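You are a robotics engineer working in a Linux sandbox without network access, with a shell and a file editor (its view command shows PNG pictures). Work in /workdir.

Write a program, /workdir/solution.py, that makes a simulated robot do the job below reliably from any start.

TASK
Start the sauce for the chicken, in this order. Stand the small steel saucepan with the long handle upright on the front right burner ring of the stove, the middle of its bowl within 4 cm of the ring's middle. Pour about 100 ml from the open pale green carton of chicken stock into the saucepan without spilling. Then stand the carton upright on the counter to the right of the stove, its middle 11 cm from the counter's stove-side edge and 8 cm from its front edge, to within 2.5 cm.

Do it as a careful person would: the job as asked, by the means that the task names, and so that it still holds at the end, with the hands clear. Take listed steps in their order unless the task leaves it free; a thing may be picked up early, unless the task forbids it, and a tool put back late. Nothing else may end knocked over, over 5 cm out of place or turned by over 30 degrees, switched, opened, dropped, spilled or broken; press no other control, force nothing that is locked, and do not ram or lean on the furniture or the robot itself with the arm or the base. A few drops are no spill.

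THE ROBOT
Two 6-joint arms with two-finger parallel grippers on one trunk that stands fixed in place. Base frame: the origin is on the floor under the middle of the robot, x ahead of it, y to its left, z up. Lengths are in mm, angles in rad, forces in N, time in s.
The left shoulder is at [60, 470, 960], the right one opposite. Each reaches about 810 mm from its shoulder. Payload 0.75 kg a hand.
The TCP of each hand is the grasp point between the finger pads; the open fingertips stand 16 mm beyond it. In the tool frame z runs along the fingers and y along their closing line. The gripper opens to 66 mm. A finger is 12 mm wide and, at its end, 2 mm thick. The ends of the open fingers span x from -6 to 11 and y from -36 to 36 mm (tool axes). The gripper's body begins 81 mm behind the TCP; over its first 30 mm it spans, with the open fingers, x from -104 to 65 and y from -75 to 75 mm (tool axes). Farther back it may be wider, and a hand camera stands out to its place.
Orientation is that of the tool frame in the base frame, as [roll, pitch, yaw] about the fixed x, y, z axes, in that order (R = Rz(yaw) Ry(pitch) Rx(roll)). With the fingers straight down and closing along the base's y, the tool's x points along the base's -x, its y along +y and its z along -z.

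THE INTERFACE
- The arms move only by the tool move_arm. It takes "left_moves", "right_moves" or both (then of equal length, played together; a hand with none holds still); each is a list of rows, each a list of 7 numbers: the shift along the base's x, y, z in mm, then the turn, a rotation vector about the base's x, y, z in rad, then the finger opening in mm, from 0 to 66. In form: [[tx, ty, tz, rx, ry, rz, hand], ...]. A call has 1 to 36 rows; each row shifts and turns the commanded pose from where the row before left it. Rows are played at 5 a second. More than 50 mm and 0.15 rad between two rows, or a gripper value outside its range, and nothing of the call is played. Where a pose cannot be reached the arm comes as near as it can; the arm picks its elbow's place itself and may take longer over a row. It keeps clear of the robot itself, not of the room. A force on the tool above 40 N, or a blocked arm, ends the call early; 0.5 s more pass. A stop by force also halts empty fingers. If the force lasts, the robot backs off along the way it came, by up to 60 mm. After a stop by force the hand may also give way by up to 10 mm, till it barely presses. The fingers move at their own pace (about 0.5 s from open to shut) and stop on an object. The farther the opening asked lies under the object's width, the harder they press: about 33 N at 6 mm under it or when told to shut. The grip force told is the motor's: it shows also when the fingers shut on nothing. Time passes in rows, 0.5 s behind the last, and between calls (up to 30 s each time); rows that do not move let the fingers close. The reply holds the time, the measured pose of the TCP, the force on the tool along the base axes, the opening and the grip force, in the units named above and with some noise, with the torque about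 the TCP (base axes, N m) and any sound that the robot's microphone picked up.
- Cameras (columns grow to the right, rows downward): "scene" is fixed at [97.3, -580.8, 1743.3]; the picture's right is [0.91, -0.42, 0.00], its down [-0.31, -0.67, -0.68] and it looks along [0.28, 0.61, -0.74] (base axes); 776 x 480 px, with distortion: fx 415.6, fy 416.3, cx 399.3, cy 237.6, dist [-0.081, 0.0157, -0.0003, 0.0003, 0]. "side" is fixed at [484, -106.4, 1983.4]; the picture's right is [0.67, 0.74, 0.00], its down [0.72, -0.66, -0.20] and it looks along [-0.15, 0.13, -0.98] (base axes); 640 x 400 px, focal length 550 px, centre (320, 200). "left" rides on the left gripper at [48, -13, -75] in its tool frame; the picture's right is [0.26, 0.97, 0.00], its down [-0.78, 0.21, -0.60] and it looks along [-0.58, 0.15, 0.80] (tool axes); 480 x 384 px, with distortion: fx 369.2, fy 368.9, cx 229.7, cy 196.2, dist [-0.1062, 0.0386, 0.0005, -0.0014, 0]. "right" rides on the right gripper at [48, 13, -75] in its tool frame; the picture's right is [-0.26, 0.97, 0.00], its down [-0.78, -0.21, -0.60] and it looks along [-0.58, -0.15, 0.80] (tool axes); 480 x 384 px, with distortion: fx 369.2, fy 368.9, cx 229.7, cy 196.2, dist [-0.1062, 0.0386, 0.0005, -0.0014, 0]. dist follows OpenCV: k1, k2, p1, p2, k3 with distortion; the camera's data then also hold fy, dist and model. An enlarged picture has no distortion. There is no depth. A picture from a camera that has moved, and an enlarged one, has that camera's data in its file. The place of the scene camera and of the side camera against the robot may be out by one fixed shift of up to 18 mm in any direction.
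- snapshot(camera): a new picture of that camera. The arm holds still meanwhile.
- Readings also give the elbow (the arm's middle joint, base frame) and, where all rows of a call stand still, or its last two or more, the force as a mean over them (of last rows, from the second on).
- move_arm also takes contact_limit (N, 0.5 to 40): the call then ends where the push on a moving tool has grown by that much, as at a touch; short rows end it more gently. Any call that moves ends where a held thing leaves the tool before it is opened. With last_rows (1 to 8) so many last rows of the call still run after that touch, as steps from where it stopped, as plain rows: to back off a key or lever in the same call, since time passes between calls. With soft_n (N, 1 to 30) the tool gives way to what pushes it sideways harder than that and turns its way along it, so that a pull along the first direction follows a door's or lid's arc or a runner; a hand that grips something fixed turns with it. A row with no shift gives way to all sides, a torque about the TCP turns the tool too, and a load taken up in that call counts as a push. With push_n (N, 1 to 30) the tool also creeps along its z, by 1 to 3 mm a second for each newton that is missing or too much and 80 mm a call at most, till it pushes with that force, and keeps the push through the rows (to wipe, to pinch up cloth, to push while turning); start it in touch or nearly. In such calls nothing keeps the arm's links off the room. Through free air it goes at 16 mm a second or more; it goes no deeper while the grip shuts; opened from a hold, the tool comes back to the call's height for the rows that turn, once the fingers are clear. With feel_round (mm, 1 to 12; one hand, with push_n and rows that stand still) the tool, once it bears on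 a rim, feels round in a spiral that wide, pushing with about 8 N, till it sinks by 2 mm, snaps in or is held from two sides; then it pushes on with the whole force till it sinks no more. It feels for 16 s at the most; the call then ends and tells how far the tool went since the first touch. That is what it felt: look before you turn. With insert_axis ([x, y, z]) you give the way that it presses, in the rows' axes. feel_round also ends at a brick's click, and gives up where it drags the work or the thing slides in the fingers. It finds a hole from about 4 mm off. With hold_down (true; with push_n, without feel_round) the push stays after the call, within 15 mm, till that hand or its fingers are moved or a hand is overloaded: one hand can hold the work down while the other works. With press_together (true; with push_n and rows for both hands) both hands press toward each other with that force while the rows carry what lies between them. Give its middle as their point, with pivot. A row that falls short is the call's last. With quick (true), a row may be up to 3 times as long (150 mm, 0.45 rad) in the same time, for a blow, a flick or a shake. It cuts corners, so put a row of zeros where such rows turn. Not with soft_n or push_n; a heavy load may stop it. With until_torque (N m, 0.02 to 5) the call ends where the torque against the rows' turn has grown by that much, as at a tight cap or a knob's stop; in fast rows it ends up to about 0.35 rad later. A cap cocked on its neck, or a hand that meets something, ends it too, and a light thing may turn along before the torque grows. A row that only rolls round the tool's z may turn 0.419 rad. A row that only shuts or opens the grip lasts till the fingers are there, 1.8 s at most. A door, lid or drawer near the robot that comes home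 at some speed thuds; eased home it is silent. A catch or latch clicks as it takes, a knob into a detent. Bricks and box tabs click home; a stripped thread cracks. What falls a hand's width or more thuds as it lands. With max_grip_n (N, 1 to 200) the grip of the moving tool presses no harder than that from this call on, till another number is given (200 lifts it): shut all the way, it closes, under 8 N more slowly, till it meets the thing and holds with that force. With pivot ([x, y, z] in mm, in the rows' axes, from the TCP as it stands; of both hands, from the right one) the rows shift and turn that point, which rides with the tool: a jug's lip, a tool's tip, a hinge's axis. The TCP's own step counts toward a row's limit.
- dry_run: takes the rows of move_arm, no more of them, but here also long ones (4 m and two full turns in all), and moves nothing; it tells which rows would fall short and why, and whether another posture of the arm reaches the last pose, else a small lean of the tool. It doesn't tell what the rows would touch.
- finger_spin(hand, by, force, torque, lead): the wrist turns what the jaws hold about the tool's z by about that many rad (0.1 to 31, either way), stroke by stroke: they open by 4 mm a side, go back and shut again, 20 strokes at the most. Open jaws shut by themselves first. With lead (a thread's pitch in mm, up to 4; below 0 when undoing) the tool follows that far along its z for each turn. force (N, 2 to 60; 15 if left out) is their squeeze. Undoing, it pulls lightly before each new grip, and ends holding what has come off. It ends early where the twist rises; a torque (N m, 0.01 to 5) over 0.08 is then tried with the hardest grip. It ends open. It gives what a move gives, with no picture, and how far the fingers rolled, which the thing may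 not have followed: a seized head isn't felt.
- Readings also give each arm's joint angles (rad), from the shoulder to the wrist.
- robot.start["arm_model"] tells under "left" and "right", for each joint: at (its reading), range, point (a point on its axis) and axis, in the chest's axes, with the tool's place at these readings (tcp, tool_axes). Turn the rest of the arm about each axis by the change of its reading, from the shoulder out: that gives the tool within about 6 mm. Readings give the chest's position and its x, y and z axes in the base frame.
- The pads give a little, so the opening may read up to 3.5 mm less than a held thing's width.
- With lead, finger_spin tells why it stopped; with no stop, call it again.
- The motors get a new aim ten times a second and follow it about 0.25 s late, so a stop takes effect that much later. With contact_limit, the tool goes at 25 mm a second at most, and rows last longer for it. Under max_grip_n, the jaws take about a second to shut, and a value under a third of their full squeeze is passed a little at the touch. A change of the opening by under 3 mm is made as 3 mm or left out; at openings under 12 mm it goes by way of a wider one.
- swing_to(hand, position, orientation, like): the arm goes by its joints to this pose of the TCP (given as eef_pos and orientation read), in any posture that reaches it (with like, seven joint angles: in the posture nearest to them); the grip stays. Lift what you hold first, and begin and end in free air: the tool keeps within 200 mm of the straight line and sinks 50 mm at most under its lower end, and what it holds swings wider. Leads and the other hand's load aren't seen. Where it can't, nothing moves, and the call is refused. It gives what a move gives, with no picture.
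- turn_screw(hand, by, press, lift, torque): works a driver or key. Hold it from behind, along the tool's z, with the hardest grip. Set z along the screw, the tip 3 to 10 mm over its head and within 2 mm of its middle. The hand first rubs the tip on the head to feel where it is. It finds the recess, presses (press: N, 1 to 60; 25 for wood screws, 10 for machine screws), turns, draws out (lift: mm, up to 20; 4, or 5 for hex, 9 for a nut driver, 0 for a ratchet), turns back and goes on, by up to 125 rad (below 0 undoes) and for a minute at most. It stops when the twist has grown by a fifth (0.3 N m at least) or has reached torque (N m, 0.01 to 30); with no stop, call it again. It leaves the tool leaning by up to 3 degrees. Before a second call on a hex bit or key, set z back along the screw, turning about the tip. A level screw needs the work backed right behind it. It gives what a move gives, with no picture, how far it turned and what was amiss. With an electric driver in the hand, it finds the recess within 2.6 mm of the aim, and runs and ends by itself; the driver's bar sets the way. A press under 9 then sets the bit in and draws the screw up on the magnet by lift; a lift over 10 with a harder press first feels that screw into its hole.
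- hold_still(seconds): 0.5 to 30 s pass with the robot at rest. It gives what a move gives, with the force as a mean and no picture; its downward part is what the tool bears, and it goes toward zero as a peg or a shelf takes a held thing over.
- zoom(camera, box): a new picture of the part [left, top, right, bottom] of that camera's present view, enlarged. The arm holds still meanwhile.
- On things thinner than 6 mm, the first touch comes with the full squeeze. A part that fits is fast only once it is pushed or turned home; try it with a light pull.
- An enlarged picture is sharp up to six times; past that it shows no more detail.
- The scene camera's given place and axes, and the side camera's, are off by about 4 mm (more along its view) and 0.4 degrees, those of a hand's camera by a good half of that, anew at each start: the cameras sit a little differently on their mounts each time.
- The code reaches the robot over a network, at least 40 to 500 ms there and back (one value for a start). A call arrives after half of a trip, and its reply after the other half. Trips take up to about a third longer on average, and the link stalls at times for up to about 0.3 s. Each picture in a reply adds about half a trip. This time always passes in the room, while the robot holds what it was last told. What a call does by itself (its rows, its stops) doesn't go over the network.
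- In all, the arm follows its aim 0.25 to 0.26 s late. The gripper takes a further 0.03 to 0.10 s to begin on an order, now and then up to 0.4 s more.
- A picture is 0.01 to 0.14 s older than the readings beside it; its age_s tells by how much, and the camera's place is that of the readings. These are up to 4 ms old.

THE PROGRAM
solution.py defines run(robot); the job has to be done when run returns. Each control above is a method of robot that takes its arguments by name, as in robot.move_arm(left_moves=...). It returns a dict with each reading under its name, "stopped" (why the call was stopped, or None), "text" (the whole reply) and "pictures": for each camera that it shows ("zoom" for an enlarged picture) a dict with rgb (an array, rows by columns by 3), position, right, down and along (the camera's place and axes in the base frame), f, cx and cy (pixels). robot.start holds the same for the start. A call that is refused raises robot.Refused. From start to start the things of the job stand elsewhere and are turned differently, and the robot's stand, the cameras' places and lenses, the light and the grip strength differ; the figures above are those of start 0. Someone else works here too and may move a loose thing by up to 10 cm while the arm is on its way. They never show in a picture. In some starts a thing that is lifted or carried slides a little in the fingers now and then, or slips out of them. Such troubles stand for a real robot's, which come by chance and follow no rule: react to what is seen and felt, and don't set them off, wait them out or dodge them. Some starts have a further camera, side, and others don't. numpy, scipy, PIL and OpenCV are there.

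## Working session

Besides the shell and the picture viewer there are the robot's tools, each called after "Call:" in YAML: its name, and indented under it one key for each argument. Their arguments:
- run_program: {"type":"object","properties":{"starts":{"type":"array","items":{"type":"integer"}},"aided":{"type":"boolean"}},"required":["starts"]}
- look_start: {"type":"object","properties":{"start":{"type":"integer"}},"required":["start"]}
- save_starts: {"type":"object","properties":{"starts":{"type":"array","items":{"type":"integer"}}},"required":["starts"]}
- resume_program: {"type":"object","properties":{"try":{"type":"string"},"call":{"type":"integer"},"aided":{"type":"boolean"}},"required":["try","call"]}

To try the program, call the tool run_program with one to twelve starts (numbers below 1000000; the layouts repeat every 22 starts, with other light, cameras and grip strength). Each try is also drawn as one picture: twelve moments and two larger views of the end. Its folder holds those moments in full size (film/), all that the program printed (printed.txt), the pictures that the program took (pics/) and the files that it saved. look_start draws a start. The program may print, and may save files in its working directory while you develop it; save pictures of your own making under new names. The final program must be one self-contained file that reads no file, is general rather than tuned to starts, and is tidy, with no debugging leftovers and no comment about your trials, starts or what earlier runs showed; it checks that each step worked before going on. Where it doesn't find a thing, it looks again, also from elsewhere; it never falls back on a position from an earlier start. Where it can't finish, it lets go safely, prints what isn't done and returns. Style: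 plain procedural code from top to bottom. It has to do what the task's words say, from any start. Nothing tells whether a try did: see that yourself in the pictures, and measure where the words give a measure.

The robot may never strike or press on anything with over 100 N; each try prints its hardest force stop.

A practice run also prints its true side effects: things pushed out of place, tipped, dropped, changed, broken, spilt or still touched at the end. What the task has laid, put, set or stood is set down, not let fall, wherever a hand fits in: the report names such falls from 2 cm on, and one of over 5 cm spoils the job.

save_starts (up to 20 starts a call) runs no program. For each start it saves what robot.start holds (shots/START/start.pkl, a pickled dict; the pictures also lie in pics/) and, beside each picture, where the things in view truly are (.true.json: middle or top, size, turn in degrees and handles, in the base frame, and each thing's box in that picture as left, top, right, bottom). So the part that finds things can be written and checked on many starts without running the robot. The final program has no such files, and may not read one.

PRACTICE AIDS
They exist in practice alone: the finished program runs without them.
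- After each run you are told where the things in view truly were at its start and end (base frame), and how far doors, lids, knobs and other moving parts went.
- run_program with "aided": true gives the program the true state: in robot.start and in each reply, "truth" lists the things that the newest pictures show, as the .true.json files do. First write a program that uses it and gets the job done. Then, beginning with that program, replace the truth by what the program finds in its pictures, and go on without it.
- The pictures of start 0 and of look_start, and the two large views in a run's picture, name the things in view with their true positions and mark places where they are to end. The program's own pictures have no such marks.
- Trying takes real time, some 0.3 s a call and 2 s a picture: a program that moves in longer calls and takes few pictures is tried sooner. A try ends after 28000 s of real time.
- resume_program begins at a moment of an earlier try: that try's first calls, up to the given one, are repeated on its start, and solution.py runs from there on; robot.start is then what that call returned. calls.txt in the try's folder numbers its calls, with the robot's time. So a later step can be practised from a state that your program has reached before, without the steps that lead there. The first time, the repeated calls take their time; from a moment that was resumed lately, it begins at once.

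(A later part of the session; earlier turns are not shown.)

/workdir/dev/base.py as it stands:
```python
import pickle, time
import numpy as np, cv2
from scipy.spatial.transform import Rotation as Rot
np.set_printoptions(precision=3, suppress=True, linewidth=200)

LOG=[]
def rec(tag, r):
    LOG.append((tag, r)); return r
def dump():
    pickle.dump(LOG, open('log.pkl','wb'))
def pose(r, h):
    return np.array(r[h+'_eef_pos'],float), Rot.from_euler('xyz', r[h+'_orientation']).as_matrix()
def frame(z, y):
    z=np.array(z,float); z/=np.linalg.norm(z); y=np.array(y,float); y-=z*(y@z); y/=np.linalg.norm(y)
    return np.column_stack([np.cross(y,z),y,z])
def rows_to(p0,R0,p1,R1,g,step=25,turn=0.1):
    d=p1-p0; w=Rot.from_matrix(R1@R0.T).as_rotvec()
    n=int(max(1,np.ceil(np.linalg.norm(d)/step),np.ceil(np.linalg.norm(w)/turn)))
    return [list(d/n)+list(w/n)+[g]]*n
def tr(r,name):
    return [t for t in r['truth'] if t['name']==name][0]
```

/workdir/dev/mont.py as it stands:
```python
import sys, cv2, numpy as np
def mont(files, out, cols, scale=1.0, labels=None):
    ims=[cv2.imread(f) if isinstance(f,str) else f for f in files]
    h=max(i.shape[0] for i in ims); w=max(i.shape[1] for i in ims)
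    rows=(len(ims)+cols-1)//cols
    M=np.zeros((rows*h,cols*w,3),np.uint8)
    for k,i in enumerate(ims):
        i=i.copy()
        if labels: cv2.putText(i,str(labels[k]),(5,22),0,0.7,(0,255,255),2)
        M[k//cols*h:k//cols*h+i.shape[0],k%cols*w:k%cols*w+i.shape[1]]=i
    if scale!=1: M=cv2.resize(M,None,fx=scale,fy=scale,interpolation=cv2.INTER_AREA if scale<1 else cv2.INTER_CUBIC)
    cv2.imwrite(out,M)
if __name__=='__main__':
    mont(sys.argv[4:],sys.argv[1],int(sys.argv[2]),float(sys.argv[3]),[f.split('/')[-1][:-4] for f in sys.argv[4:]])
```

View /workdir/dev/m1.png

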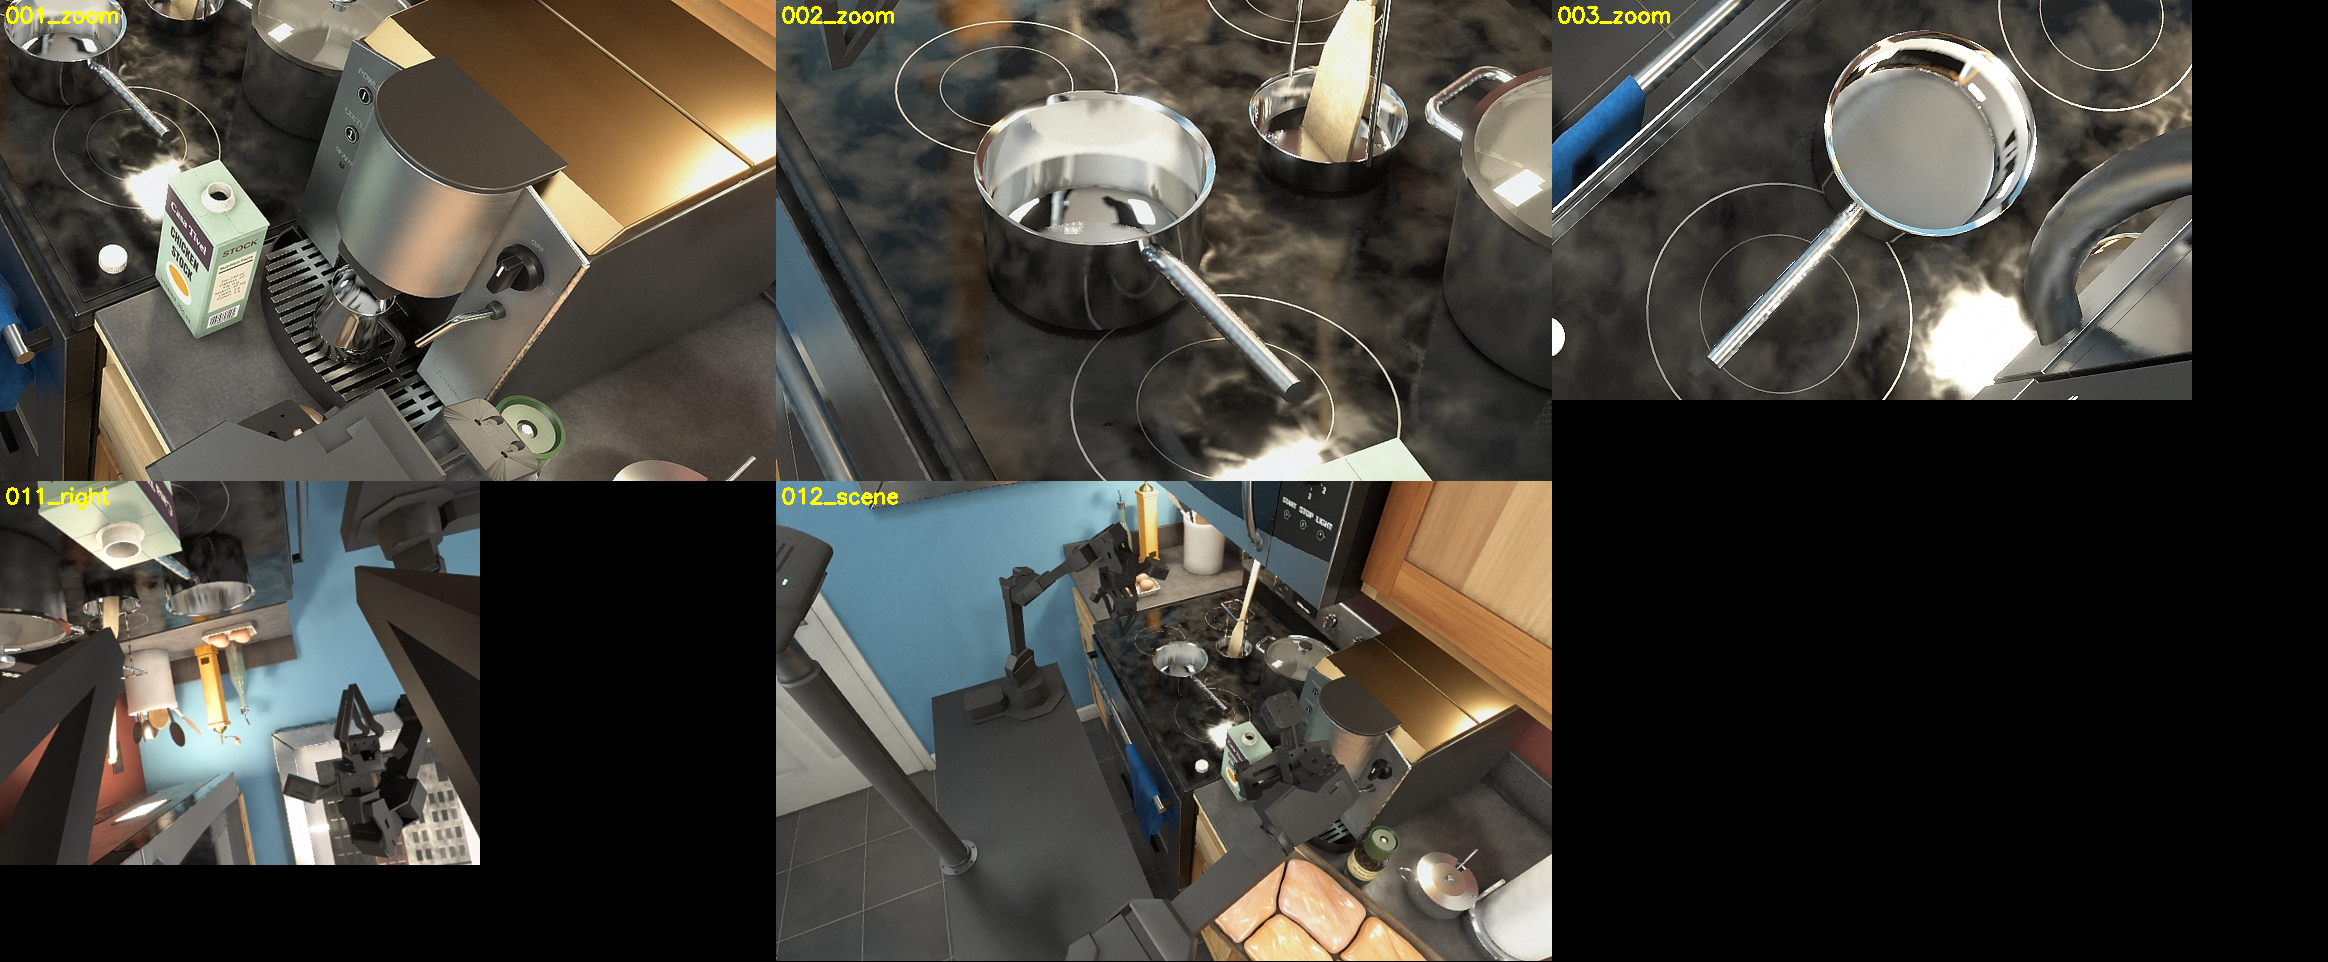

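```bash
cd /workdir; cat > dev/geo.py <<'E'
import pickle, json, glob, numpy as np, cv2
from scipy.spatial.transform import Rotation as Rot
np.set_printoptions(precision=3, suppress=True, linewidth=200)
def axes(c):
    u,s,vt=np.linalg.svd(np.column_stack([c['right'],c['down'],c['along']])); return u@vt
def project(c,P):
    Q=(np.asarray(P,float)-c['position'])@axes(c)
    x=Q[...,0]/Q[...,2]; y=Q[...,1]/Q[...,2]
    if 'dist' in c:
        k1,k2,p1,p2,k3=c['dist']; r2=x*x+y*y; k=1+r2*(k1+r2*(k2+r2*k3))
        x,y=x*k+2*p1*x*y+p2*(r2+2*x*x), y*k+p1*(r2+2*y*y)+2*p2*x*y
    return np.stack([c['cx']+c['f']*x,c['cy']+c.get('fy',c['f'])*y],-1)
def ray(c,uv):
    uv=np.asarray(uv,float).reshape(-1,1,2)
    K=np.array([[c['f'],0,c['cx']],[0,c.get('fy',c['f']),c['cy']],[0,0,1]])
    n=cv2.undistortPointsIter(uv,K,np.array(c.get('dist',np.zeros(5)),float),None,None,(3,30,1e-6)).reshape(-1,2)
    d=np.column_stack([n,np.ones(len(n))])@axes(c).T
    return d/np.linalg.norm(d,axis=1,keepdims=True)
def onplane(c,uv,val,ax=2):
    d=ray(c,uv); return c['position']+d*((val-c['position'][ax])/d[:,ax])[:,None]
def rect(c,x0,x1,y0,y1,z,s=1.0):
    # rows: x descending (far at top), columns: y descending (left at left)
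    X,Y=np.meshgrid(np.arange(x1,x0,-s),np.arange(y1,y0,-s),indexing='ij')
    uv=project(c,np.stack([X,Y,np.full_like(X,z,dtype=float)],-1)).astype(np.float32)
    return cv2.remap(c['rgb'],uv[...,0],uv[...,1],cv2.INTER_CUBIC)
def shot(s):
    d=pickle.load(open(f'/workdir/shots/{s}/start.pkl','rb')); T={}
    for f in glob.glob(f'/workdir/shots/{s}/pics/*.true.json'):
        for t in json.load(open(f))['things']: T[t['name']]=t
    return d,T
def save(f,rgb): cv2.imwrite(f,np.ascontiguousarray(rgb[...,::-1]))
def loadpic(path):
    c=json.load(open(path[:-4]+'.json')); c={k:(np.array(v,float) if isinstance(v,list) else v) for k,v in c.items()}
    c['rgb']=cv2.imread(path)[...,::-1].copy(); return c
E
python3 - <<'E'
import sys; sys.path.insert(0,'/workdir/dev')
from geo import *
from mont import mont
ims=[]
for s,cam in [(1,'scene'),(7,'scene'),(6,'scene'),(2,'side')]:
    d,T=shot(s); B=np.array(T['front right burner']['top'])
    im=rect(d['pictures'][cam],B[0]-250,B[0]+450,B[1]-450,B[1]+650,912,1.25).copy()
    for gx in range(-200,450,100):
        for gy in range(-400,650,100):
            cv2.drawMarker(im,(int((650-gy)/1.25),int((450-gx)/1.25)),(255,0,0) if gx or gy else (0,255,0),0,7)
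    ims.append(im[...,::-1])
mont(ims,'/workdir/dev/m1.png',2)
E
```

```text
(no output)
```

View /workdir/dev/m1.png

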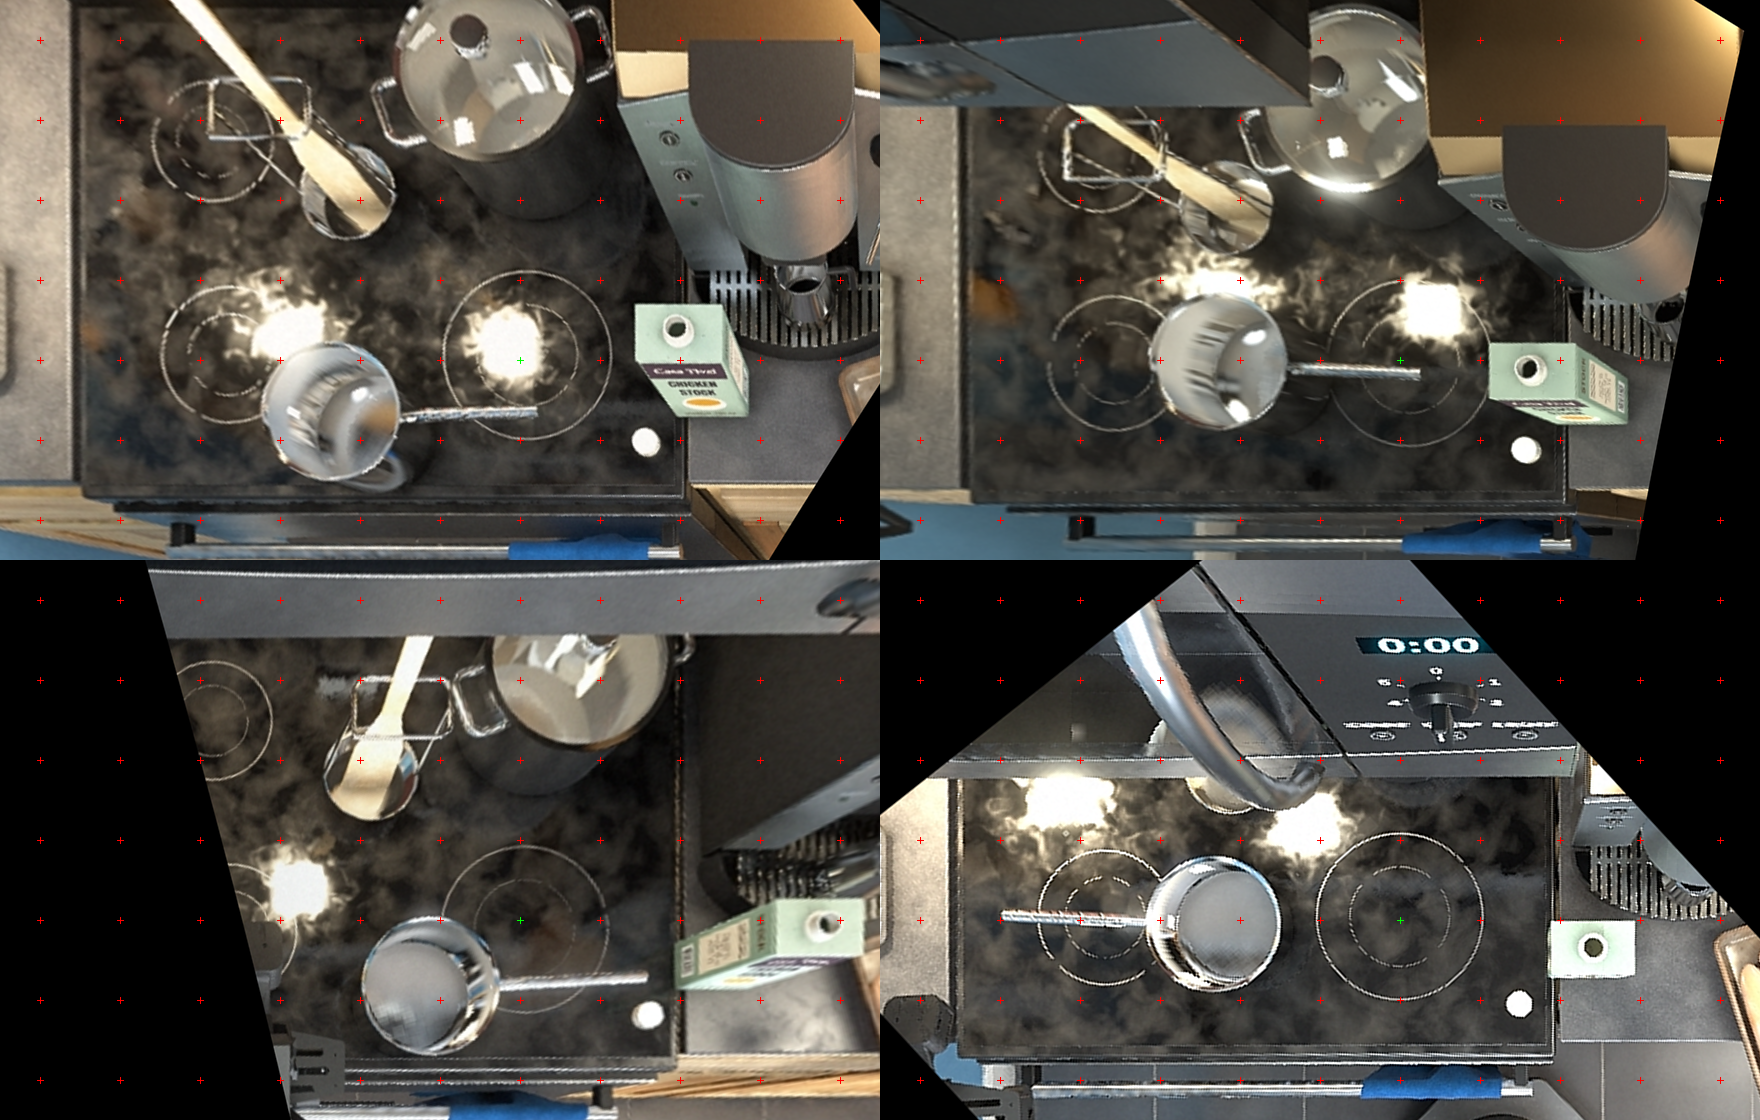

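```bash
cd /workdir
cat >> dev/base.py <<'E'

S={}
def unit(v):
    v=np.asarray(v,float); return v/np.linalg.norm(v)
def rot(v): return Rot.from_rotvec(v).as_matrix()
def rotvec(R): return Rot.from_matrix(R).as_rotvec()
def Rz(a): return rot([0,0,a])
def Ry(a): return rot([0,a,0])
SH={'left':np.array([60,470,960.]),'right':np.array([60,-470,960.])}
def ik(h,p,R,flip=False):
    w=p-200*R[:,2]-SH[h]; d=np.linalg.norm(w); L1,L2=305.9,300.
    if d>L1+L2: return None
    q1=np.arctan2(w[1],w[0]); el=np.arctan2(np.hypot(w[0],w[1]),w[2])
    a1=np.arccos((L1*L1+d*d-L2*L2)/(2*L1*d)); a2=np.arccos((L2*L2+d*d-L1*L1)/(2*L2*d))
    q2=el-a1-0.196; q3=el+a2-q2
    M=(Rz(q1)@Ry(q2+q3)).T@R
    q5=np.arccos(np.clip(M[2,2],-1,1)); q4=np.arctan2(M[1,2],M[0,2]); q6=np.arctan2(M[2,1],-M[2,0])
    if flip: q5=-q5; q4-=np.pi*np.sign(q4); q6-=np.pi*np.sign(q6)
    s=-1 if h=='left' else 1
    return np.array([s*q1,q2,0,q3,s*q4,q5,s*q6])
def init(robot):
    S['robot']=robot; S['r']=robot.start; S['g']={'left':66,'right':66}; rec('start',robot.start)
def now(h): return pose(S['r'],h)
def send(h,rows,**kw):
    for i in range(0,len(rows),36):
        S['r']=rec('move',S['robot'].move_arm(**{h+'_moves':[list(map(float,x)) for x in rows[i:i+36]]},**kw))
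        if S['r']['stopped']:
            print('STOP',S['r']['stopped']); return False
    return True
def go(h,p,R,step=25,turn=0.1,fix=0,**kw):
    p=np.array(p,float)
    ok=send(h,rows_to(*now(h),p,R,S['g'][h],step,turn),**kw)
    for i in range(fix):
        if not ok: break
        p0,R0=now(h)
        print('   err',p0-p,np.degrees(rotvec(R0@R.T)))
        if np.linalg.norm(p0-p)<1.0: break
        ok=send(h,rows_to(p0,R0,p,R,S['g'][h],step,turn))
    return ok
def grip(h,g,**kw):
    S['g'][h]=g; send(h,[[0,0,0,0,0,0,g]]*3,**kw); print('grip',h,g,S['r'][h+'_gripper_width'],S['r'][h+'_grasp_force'])
def snap(cam,tag='',box=None):
    r=S['robot'].zoom(camera=cam,box=[float(b) for b in box]) if box is not None else S['robot'].snapshot(camera=cam)
    pic=r['pictures']['zoom' if box is not None else cam]
    LOG.append(('pic',dict(tag=tag,cam=cam,pic=pic,r={k:v for k,v in S['r'].items() if k!='pictures'},truth=r.get('truth'))))
    S['truth']=r.get('truth')
    return pic
def truth(name):
    snap_t=S.get('truth') or S['robot'].start['truth']
    return [t for t in snap_t if t['name']==name][0]
def axes(c):
    u,s,vt=np.linalg.svd(np.column_stack([c['right'],c['down'],c['along']])); return u@vt
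def project(c,P):
    Q=(np.asarray(P,float)-c['position'])@axes(c)
    x=Q[...,0]/Q[...,2]; y=Q[...,1]/Q[...,2]
    if 'dist' in c:
        k1,k2,p1,p2,k3=c['dist']; r2=x*x+y*y; k=1+r2*(k1+r2*(k2+r2*k3))
        x,y=x*k+2*p1*x*y+p2*(r2+2*x*x), y*k+p1*(r2+2*y*y)+2*p2*x*y
    return np.stack([c['cx']+c['f']*x,c['cy']+c.get('fy',c['f'])*y],-1)
def zoom_at(cam,P,rad,tag=''):
    c=S['robot'].start['pictures'][cam]; u=project(c,P); r=rad*c['f']/np.linalg.norm(P-c['position']); H,W=c['rgb'].shape[:2]
    return snap(cam,tag,[max(0,u[0]-r*W/H),max(0,u[1]-r),min(W,u[0]+r*W/H),min(H,u[1]+r)])
E
cat > dev/e2.py <<'E'
def run(robot):
    init(robot)
    B=np.array(truth('front right burner')['top']); C=np.array(truth('stock carton')['centre'])
    zoom_at('scene',B+[0,100,0],330,'stove')
    a=np.radians(50); R=frame([0,np.cos(a),-np.sin(a)],[-1,0,0])
    go('right',[C[0]-100,C[1]-60,1190],R)
    for k,off in enumerate([(-60,-90,1150),(-30,-50,1130),(-25,-5,1125),(-10,10,1115)]):
        p=np.array([C[0]+off[0],C[1]+off[1],off[2]])
        print(ik('right',p,R))
        go('right',p,R,fix=3); print(S['r']['right_joint angles'])
        snap('right',f'c{k}')
    zoom_at('scene',p+[0,-50,50],170,'g'); zoom_at('side',p+[0,-50,50],170,'g')
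    go('right',[C[0]-100,C[1]-60,1190],R)
    for k,(off,az,pit) in enumerate([((-200,-50,230),20,80),((-150,-150,200),60,85),((-150,-300,230),0,100)]):
        R=Rz(np.radians(az))@Ry(np.radians(90+pit))
        go('right',B+off,R,fix=1); snap('right',f'r{k}')
    zoom_at('scene',now('right')[0]+[0,0,80],150,'g'); zoom_at('side',now('right')[0]+[0,0,80],150,'g')
    dump()
E
cat dev/base.py dev/e2.py > solution.py
```

```text
(no output)
```

Call:
run_program:
  starts: [0]
  aided: true

```text
start 0: the program ran to its end; ended at 36 s after 34 calls; force stops 0; side effects: none; picture: runs/004_start0/film.png
truly, at the start (base frame, mm): small saucepan middle [491.0, 181.0, 962.0], turned -87.0 degrees; front right burner top [510.0, 100.0, 912.0], turned -90.0 degrees; stock carton middle [462.0, -131.0, 1002.0], turned -90.0 degrees; kitchen counter middle [706.0, -1200.0, 949.0], turned -90.0 degrees; chicken breast middle [346.0, -514.0, 935.0]; chicken breast middle [342.0, -383.0, 929.0]; baking sheet middle [419.0, -524.0, 932.0], turned -72.0 degrees; chicken breast middle [455.0, -445.0, 935.0]; grinder head middle [573.0, -427.0, 1051.0], turned to 0.0 degrees (shut 0.0, open 360.0); hot water knob middle [579.0, -348.0, 1173.0], turned to 0.0 degrees (shut 0.0, open 90.0); chicken breast middle [406.0, -657.0, 938.0]; chicken breast middle [501.0, -599.0, 936.0]; pepper grinder middle [573.0, -427.0, 975.0], turned -38.0 degrees; steel milk jug middle [552.0, -266.0, 998.0], turned -85.0 degrees; carton cap middle [400.0, -50.0, 918.0], turned -90.0 degrees; drip grid middle [567.0, -249.0, 955.0], turned -90.0 degrees
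truly, at the end (base frame, mm): small saucepan middle [491.0, 181.0, 962.0], turned -87.0 degrees; front right burner top [510.0, 100.0, 912.0], turned -90.0 degrees; stock carton middle [462.0, -131.0, 1002.0], turned -90.0 degrees; kitchen counter middle [706.0, -1200.0, 949.0], turned -90.0 degrees; coffee button middle [589.0, -149.0, 1132.0], slid to -0.0 (shut 0.0, open 2.0); espresso power button middle [589.0, -149.0, 1182.0], slid to -0.0 (shut 0.0, open 2.0); steel milk jug middle [552.0, -266.0, 998.0], turned -85.0 degrees; hot water knob middle [579.0, -348.0, 1173.0], turned to 0.0 degrees (shut 0.0, open 90.0); carton cap middle [400.0, -50.0, 918.0], turned -90.0 degrees; chicken breast middle [342.0, -383.0, 929.0]; drip grid middle [567.0, -249.0, 955.0], turned -90.0 degrees; drip tray middle [567.0, -249.0, 934.0], turned -90.0 degrees; grinder head middle [573.0, -427.0, 1051.0], turned to 0.0 degrees (shut 0.0, open 360.0); chicken breast middle [455.0, -445.0, 935.0]; pepper grinder middle [573.0, -427.0, 975.0], turned -38.0 degrees; chicken breast middle [346.0, -514.0, 935.0]
truly, parts that move: grinder head turns from 0 (shut) to 360 (open) degrees: 0 at the start, 0 to 0 on the way, 0 at the end; hot water knob turns from 0 (shut) to 90 (open) degrees: 0 at the start, 0 to 0 on the way, 0 at the end; espresso power button slides from 0 (shut) to 2 (open) mm: -0 at the start, -0 to -0 on the way, -0 at the end; coffee button slides from 0 (shut) to 2 (open) mm: -0 at the start, -0 to -0 on the way, -0 at the end; stove light button slides from 0 (shut) to 2 (open) mm: -0 at the start, -0 to -0 on the way, -0 at the end; microwave stop button slides from 0 (shut) to 2 (open) mm: -0 at the start, -0 to -0 on the way, -0 at the end; microwave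 start button slides from 0 (shut) to 2 (open) mm: -0 at the start, -0 to -0 on the way, -0 at the end
[ 0.339  0.021  0.     1.401  0.655  1.473 -1.215]
   err [-0.7  2.   5.8] [ 0.626 -0.37   0.701]
   err [ 1.4  1.2 -1.4] [0.222 0.157 0.064]
   err [ 2.  -0.1 -2.5] [ 0.107  0.157 -0.166]
[0.339, 0.026, 0.0, 1.405, 0.651, 1.468, -1.218]
[ 0.407  0.163  0.     1.285  0.641  1.411 -1.176]
   err [-6.  -2.3  1.8] [-0.409  0.07   0.047]
   err [-0.3  0.9 -0.5] [-0.237  0.026  0.239]
   err [1.1 1.5 0.1] [ 0.107 -0.289 -0.14 ]
[0.407, 0.166, 0.0, 1.283, 0.644, 1.407, -1.176]
[ 0.499  0.251  0.     1.177  0.613  1.373 -1.09 ]
   err [-2.8 -2.5 -0.5] [ 0.337  0.288 -0.054]
   err [1.9 0.2 0.5] [-0.294 -0.29  -0.139]
   err [1.8 0.9 0.5] [-0.121 -0.29   0.147]
[0.501, 0.26, 0.0, 1.173, 0.616, 1.375, -1.091]
[ 0.512  0.327  0.     1.099  0.609  1.368 -1.077]
   err [-3.  -3.   0.3] [-0.007  0.509  0.243]
   err [-0.1 -0.2  0.1] [ 0.222 -0.114 -0.107]
[0.511, 0.325, 0.0, 1.105, 0.611, 1.361, -1.08]
   err [ 11.2 -67.   17.7] [ 5.805 -5.889 18.652]
   err [-14.5  11.   14.6] [ 4.039 -2.072 -6.615]
   err [4.9 1.6 1.2] [-0.993 -0.604  0.261]
```

```bash
cd /workdir; python3 - <<'E'
import sys; sys.path.insert(0,'/workdir/dev')
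from geo import *
from mont import mont
L=pickle.load(open('runs/004_start0/log.pkl','rb'))
P=[x for t,x in L if t=='pic']
ims=[]
for x in P:
    c=x['pic']
    if x['cam']=='right':
        im=c['rgb'].copy()
        top=np.array([[462+a*29,-131+b*45,1079] for a,b in [(1,1),(1,-1),(-1,-1),(-1,1)]])
        cv2.polylines(im,[np.int32(project(c,top))],True,(255,0,0),1)
        t=np.linspace(0,2*np.pi,60); cv2.polylines(im,[np.int32(project(c,np.c_[510+105*np.cos(t),100+105*np.sin(t),912+0*t]))],True,(255,0,0),1)
        ims.append(im[...,::-1])
mont(ims,'dev/m1.png',4)
mont([x['pic']['rgb'][...,::-1] for x in P if x['tag']=='g'],'dev/m2.png',2)
for t,x in L:
    if t=='move': print(x['t'],x['right_joint angles'],x['right_wrist_force'], [l for l in x['text'].split('\n') if ':' not in l or not l.startswith(('left','right','chest','t:'))])
E
```

```text
4.5 [0.457, -0.04, 0.0, 1.346, 0.613, 1.51, -1.038] [-11.4, -6.4, -8.5] []
5.8 [0.34, 0.024, 0.0, 1.382, 0.663, 1.484, -1.218] [1.9, -0.7, 5.8] []
6.8 [0.339, 0.026, 0.0, 1.401, 0.66, 1.47, -1.218] [4.2, 0.8, 7.5] []
7.8 [0.337, 0.026, 0.0, 1.403, 0.658, 1.468, -1.218] [6.7, 2.1, 5.8] []
8.8 [0.339, 0.026, 0.0, 1.405, 0.651, 1.468, -1.218] [7.9, 2.9, 4.0] []
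10.5 [0.41, 0.143, 0.0, 1.302, 0.634, 1.415, -1.171] [-13.0, -7.6, -7.6] []
11.4 [0.412, 0.164, 0.0, 1.283, 0.637, 1.412, -1.175] [-15.7, -6.5, -7.8] []
12.4 [0.41, 0.166, 0.0, 1.283, 0.639, 1.405, -1.175] [2.4, 0.1, 2.9] []
13.5 [0.407, 0.166, 0.0, 1.283, 0.644, 1.407, -1.176] [-2.6, 0.5, -0.5] []
15.2 [0.494, 0.239, 0.0, 1.199, 0.621, 1.37, -1.098] [-14.0, -8.8, -7.6] []
16.1 [0.501, 0.257, 0.0, 1.166, 0.604, 1.375, -1.086] [-15.6, -8.7, -11.1] []
17.1 [0.501, 0.26, 0.0, 1.162, 0.607, 1.375, -1.089] [-0.3, 0.0, 1.1] []
18.0 [0.501, 0.26, 0.0, 1.173, 0.616, 1.375, -1.091] [7.7, 3.1, 6.8] []
19.4 [0.508, 0.318, 0.0, 1.112, 0.614, 1.375, -1.082] [-15.5, -9.8, -7.1] []
20.3 [0.511, 0.325, 0.0, 1.105, 0.611, 1.361, -1.08] [-14.6, -9.6, -6.8] []
23.4 [0.475, -0.003, 0.0, 1.306, 0.604, 1.492, -1.037] [13.7, 8.4, 7.7] []
26.3 [1.08, 0.639, 0.0, 0.272, -0.094, 1.929, 0.363] [-3.6, -9.0, -5.1] []
27.3 [1.084, 0.654, 0.0, 0.246, -0.096, 1.944, 0.372] [-2.9, -8.1, -3.9] []
29.3 [0.986, 0.689, 0.0, 0.279, 0.0, 2.009, 0.054] [-5.2, -6.5, -3.2] []
30.6 [0.972, 0.721, 0.0, 0.279, 0.003, 2.028, 0.007] [4.6, 7.1, 3.4] []
34.2 [0.684, 0.356, 0.0, 0.803, 0.105, 2.119, 0.73] [11.4, 10.2, 5.6] []
35.1 [0.681, 0.323, 0.0, 0.859, 0.124, 2.1, 0.737] [19.3, 14.9, 14.7] []
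```

View /workdir/dev/m1.png

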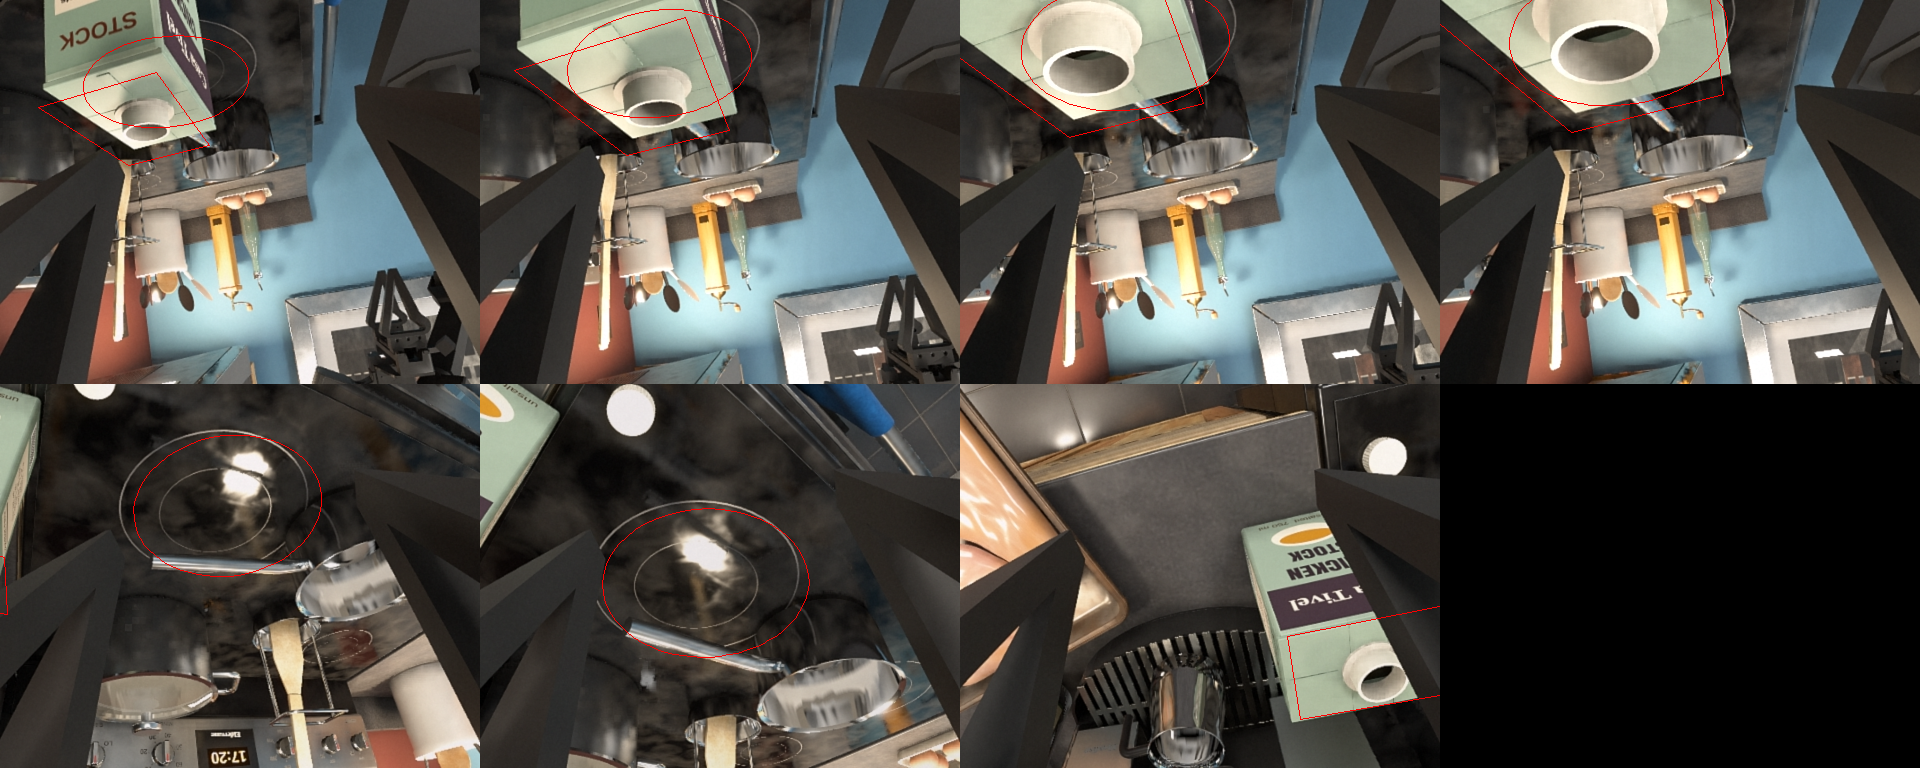

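View /workdir/dev/m2.png

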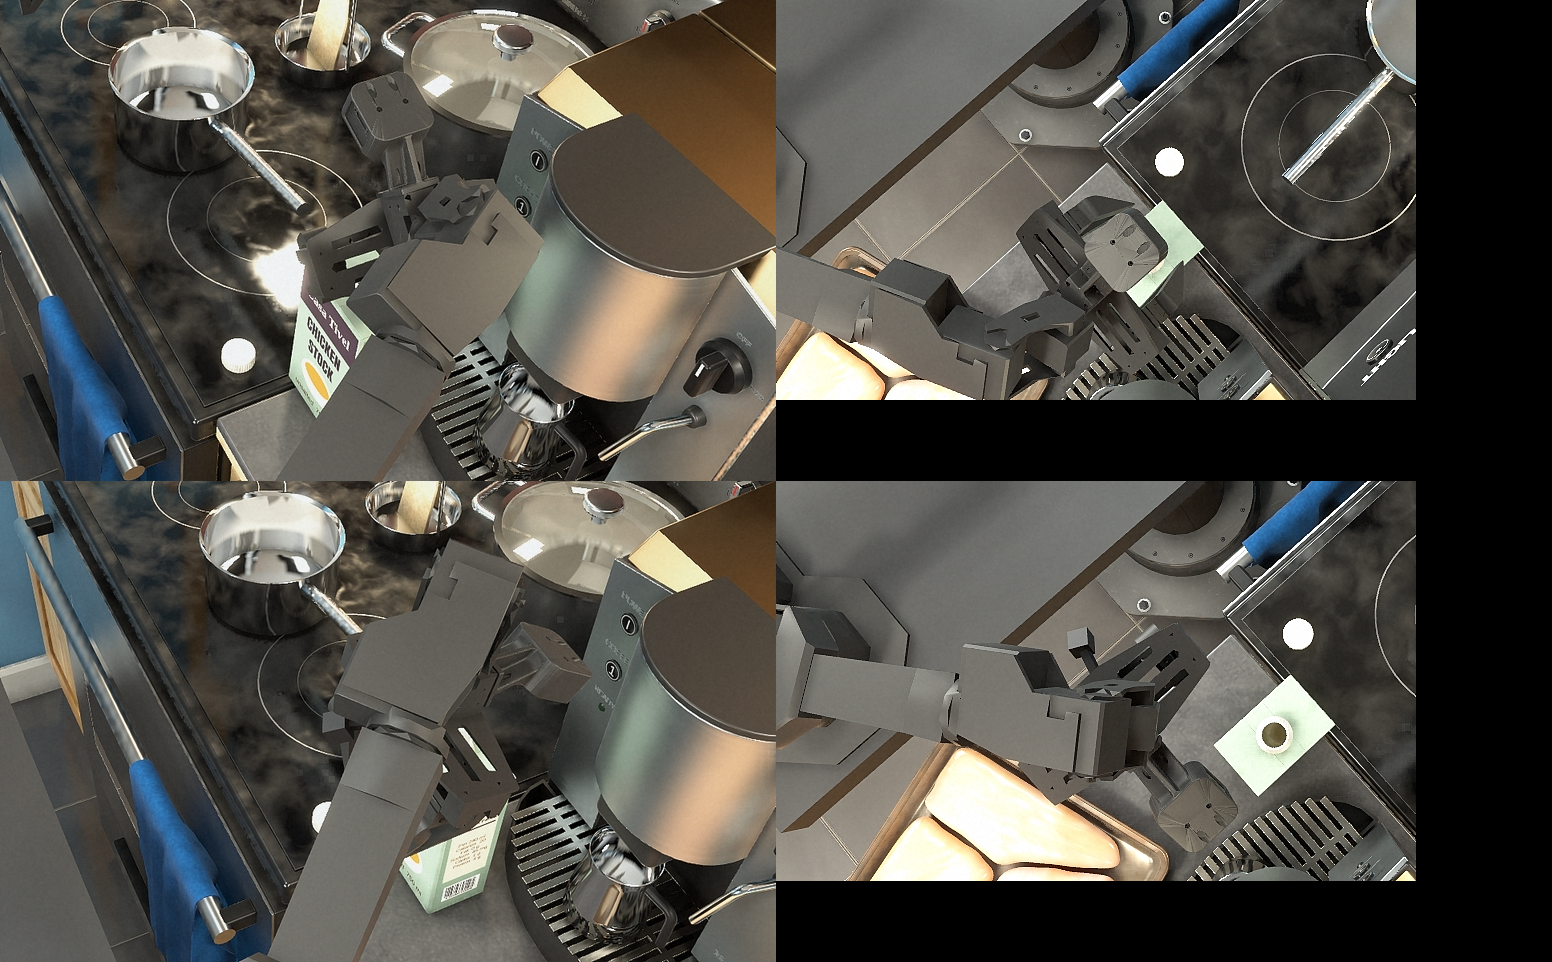

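```bash
cd /workdir; cat >> dev/geo.py <<'E'
from scipy.optimize import least_squares
def rot(v): return Rot.from_rotvec(v).as_matrix()
def moved(c,x):
    A=rot(x[3:6])@axes(c); d=dict(c); d.update(position=c['position']+x[:3],right=A[:,0],down=A[:,1],along=A[:,2]); return d
def circ(c,r,n=72,t0=0,t1=2*np.pi):
    t=np.linspace(t0,t1,n,endpoint=False); return np.asarray(c,float)+np.c_[r*np.cos(t),r*np.sin(t),0*t], np.c_[-np.sin(t),np.cos(t),0*t]
def draw(im,c,P,col=(255,0,0),closed=True):
    cv2.polylines(im,[np.int32(project(c,P)*16)],closed,col,1,cv2.LINE_AA,4)
def ridge_find(c,P,T,reach):
    g=cv2.GaussianBlur(c['rgb'].astype(np.float32).mean(2),(0,0),0.8); u=project(c,P); t=project(c,P+T)-u; t/=np.linalg.norm(t,axis=1,keepdims=True); n=np.c_[-t[:,1],t[:,0]]
    s=np.arange(-reach-3,reach+3.1,0.5); pr=0
    for k in (-2,0,2):
        q=(u[:,None]+k*t[:,None]+s[None,:,None]*n[:,None]).astype(np.float32); pr=pr+cv2.remap(g,q[...,0],q[...,1],cv2.INTER_LINEAR,borderMode=cv2.BORDER_REPLICATE)/3
    r=pr[:,6:-6]-np.maximum(pr[:,:-12],pr[:,12:]); r2=pr[:,6:-6]-(pr[:,:-12]+pr[:,12:])/2; i=(np.minimum(r*2,r2)).argmax(1); w=np.clip(r[np.arange(len(i)),i]/10-0.3,0,1)
    return u+n*s[6:-6][i][:,None],n,w
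RINGS=[(0,0,105),(0,0,63),(0,370,85),(0,370,51),(260,380,75),(260,380,45)]
def fit_cam(c,B,sp=12,sr=0.008,reach=(20,12,6,3,2),rings=RINGS):
    P,T=map(np.vstack,zip(*[circ(B+[x,y,0],r,int(r)) for x,y,r in rings])); x=np.zeros(6)
    for re in reach:
        u,n,w=ridge_find(moved(c,x),P,T,re)
        f=lambda x: np.r_[w*((project(moved(c,x),P)-u)*n).sum(1),x[:3]/sp,x[3:]/sr]
        o=least_squares(f,x,loss='cauchy',f_scale=max(re/4,0.7),x_scale=[1,1,1,.003,.003,.003]); x=o.x
    return x,P,u,n,w
E
python3 - <<'E'
import sys; sys.path.insert(0,'/workdir/dev')
from geo import *
from mont import mont
L=pickle.load(open('runs/004_start0/log.pkl','rb'))
P=[x for t,x in L if t=='pic']; B=np.array([510,100,912.])
c=P[0]['pic']; x,Q,u,n,w=fit_cam(c,B); print(x)
# free ring params
cc=moved(c,x); G=onplane(cc,u,912); k=0
for X,Y,r in RINGS:
    g=G[k:k+r]; ww=w[k:k+r]; k+=r
    o=least_squares(lambda p: ww*(np.hypot(*(g[:,:2]-p[:2]).T)-p[2]),[510+X,100+Y,r],loss='cauchy',f_scale=.5); print(o.x-[510,100,0],(ww>0.3).sum())
np.save('dev/x0scene.npy',x)
ims=[]
for c in [loadpic('runs/003_start0/pics/001_zoom.png'),loadpic('runs/003_start0/pics/002_zoom.png')]:
    cc=moved(c,x); im=c['rgb'].copy()
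    for X,Y,r in RINGS: draw(im,cc,circ(B+[X,Y,0],r)[0])
    for z in (1247,1100): draw(im,cc,circ([587,-256,z],67)[0])
    for z in (914,1074): draw(im,cc,np.array([[462+a*29,-131+b*45,z] for a,b in [(1,1),(1,-1),(-1,-1),(-1,1)]]))
    draw(im,cc,circ([462,-131,1091],13)[0])
    draw(im,cc,np.array([[350,-400,914],[350,-100,914],[600,-100,914]]),closed=False)
    draw(im,cc,circ([486.7,264,995],77)[0]); draw(im,cc,circ([486.7,264,912],70)[0])
    ims.append(im[...,::-1])
mont(ims,'dev/m1.png',2,1.3)
E
```

```text
[-0.485  7.036 33.349 -0.009  0.018 -0.002]
[ -0.87    0.376 103.887] 72
[-0.44  -0.879 62.957] 43
[ -1.043 369.936  83.875] 70
[ -1.07  370.453  49.71 ] 38
[261.071 383.186  72.67 ] 55
[262.251 383.107  43.663] 30
```

View /workdir/dev/m1.png

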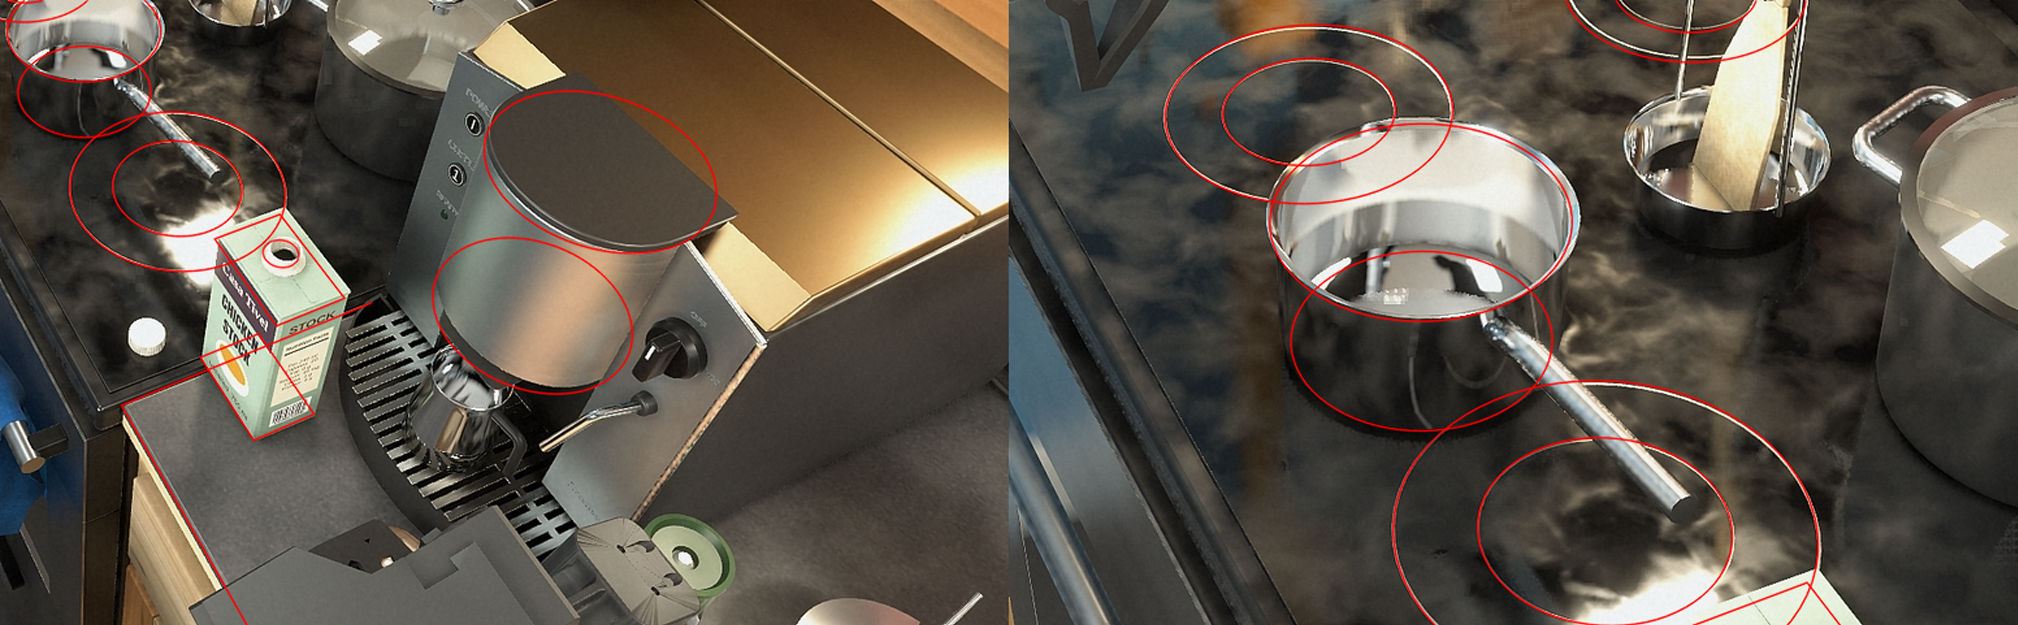

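```bash
cd /workdir; sed -i "s/return np.stack(\[c\['cx'\]+c\['f'\]\*x,c\['cy'\]+c.get('fy',c\['f'\])\*y\],-1)/return np.stack([c['cx']-.5+c['f']*x,c['cy']-.5+c.get('fy',c['f'])*y],-1)/; s/uv=np.asarray(uv,float).reshape(-1,1,2)/uv=np.asarray(uv,float).reshape(-1,1,2)+.5/" dev/geo.py; python3 - <<'E'
import sys; sys.path.insert(0,'/workdir/dev')
from geo import *
res={}
for s in range(40):
    d,T=shot(s); B=np.array(T['front right burner']['top'])
    for cam in ('scene','side'):
        c=d['pictures'][cam]
        im=rect(c,B[0]-200,B[0]+420,B[1]-200,B[1]+560,912,1.0).astype(np.float32).mean(2)
        rg=np.clip(cv2.GaussianBlur(im,(0,0),1.2)-cv2.medianBlur(im.astype(np.uint8),11),0,25)
        out=[]
        for X,Y,r in [(0,0,104.5),(0,370,84.5),(260,380,74.5)]:
            best=(-1,)
            for dr in np.arange(-4,4.1,.5):
                t=np.zeros((241,241),np.float32)
                for k in (1,.6): cv2.circle(t,(120*16,120*16),int((r+dr)*k*16),255,1,cv2.LINE_AA,4)
                t/=t.sum()
                cy,cx=420-X,560-Y
                m=cv2.matchTemplate(rg[cy-155:cy+156,cx-155:cx+156],t,cv2.TM_CCORR); _,v,_,l=cv2.minMaxLoc(m)
                if v>best[0]: best=(v,X-(l[1]-35),Y-(l[0]-35),r+dr)
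            out.append(best)
        res[s,cam]=out
A=np.array(list(res.values()))
ok=A[:,0,0]>8; print('FR',ok.sum(),A[ok,0].mean(0),A[ok,0].std(0))
for k in (1,2):
    o=ok&(A[:,k,0]>8); D=A[o,k,1:3]-A[o,0,1:3]; print(k,o.sum(),np.median(D,0),D.mean(0),D.std(0),A[o,k,3].mean())
print(np.sort(A[::2,0,0]).round(1))
E
```

```text
FR 79 [ 17.015  -2.861  -1.62  103.335] [3.806 7.212 9.534 0.532]
1 62 [  0. 367.] [  0.081 367.194] [1.311 2.368] 83.49193548387096
2 34 [262.5 387. ] [262.647 386.5  ] [2.484 3.202] 73.48529411764706
[ 5.8  8.5  8.8  9.2  9.4 10.  10.6 10.9 11.4 11.8 12.2 12.4 12.5 12.8 12.8 13.8 13.8 13.9 14.3 14.3 14.4 14.6 14.6 14.7 14.8 15.1 15.4 15.7 15.7 15.9 17.1 17.6 17.7 17.8 17.9 17.9 18.2 18.9 19.
 20.9]
```

```bash
cd /workdir; python3 - <<'E'
import sys; sys.path.insert(0,'/workdir/dev')
from geo import *
from mont import mont
L=pickle.load(open('runs/004_start0/log.pkl','rb'))
P=[x for t,x in L if t=='pic']
ims=[]
for x in [P[1],P[2]]:
    c=dict(x['pic']); 
    c['rgb']=cv2.resize(c['rgb'],None,fx=2,fy=2,interpolation=cv2.INTER_CUBIC)
    for k in ('f','fy','cx','cy'): c[k]=c[k]*2
    im=c['rgb'].copy(); p=np.array(x['r']['right_eef_pos']); R=Rot.from_euler('xyz',x['r']['right_orientation']).as_matrix()
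    print((c['position']-p)@R)
    for s in (-1,1):
        draw(im,c,p+np.array([[-6,33*s,16],[11,33*s,16],[11,36*s,16],[-6,36*s,16]])@R.T)
        for xx in (-6,11): draw(im,c,p+np.array([[xx,33*s,z] for z in np.linspace(16,-30,8)])@R.T,(0,255,0),False)
    ims.append(im[...,::-1])
mont(ims,'dev/m1.png',2,1)
E
```

```text
[ 48.035  13.397 -74.286]
[ 48.123  12.924 -74.6  ]
```

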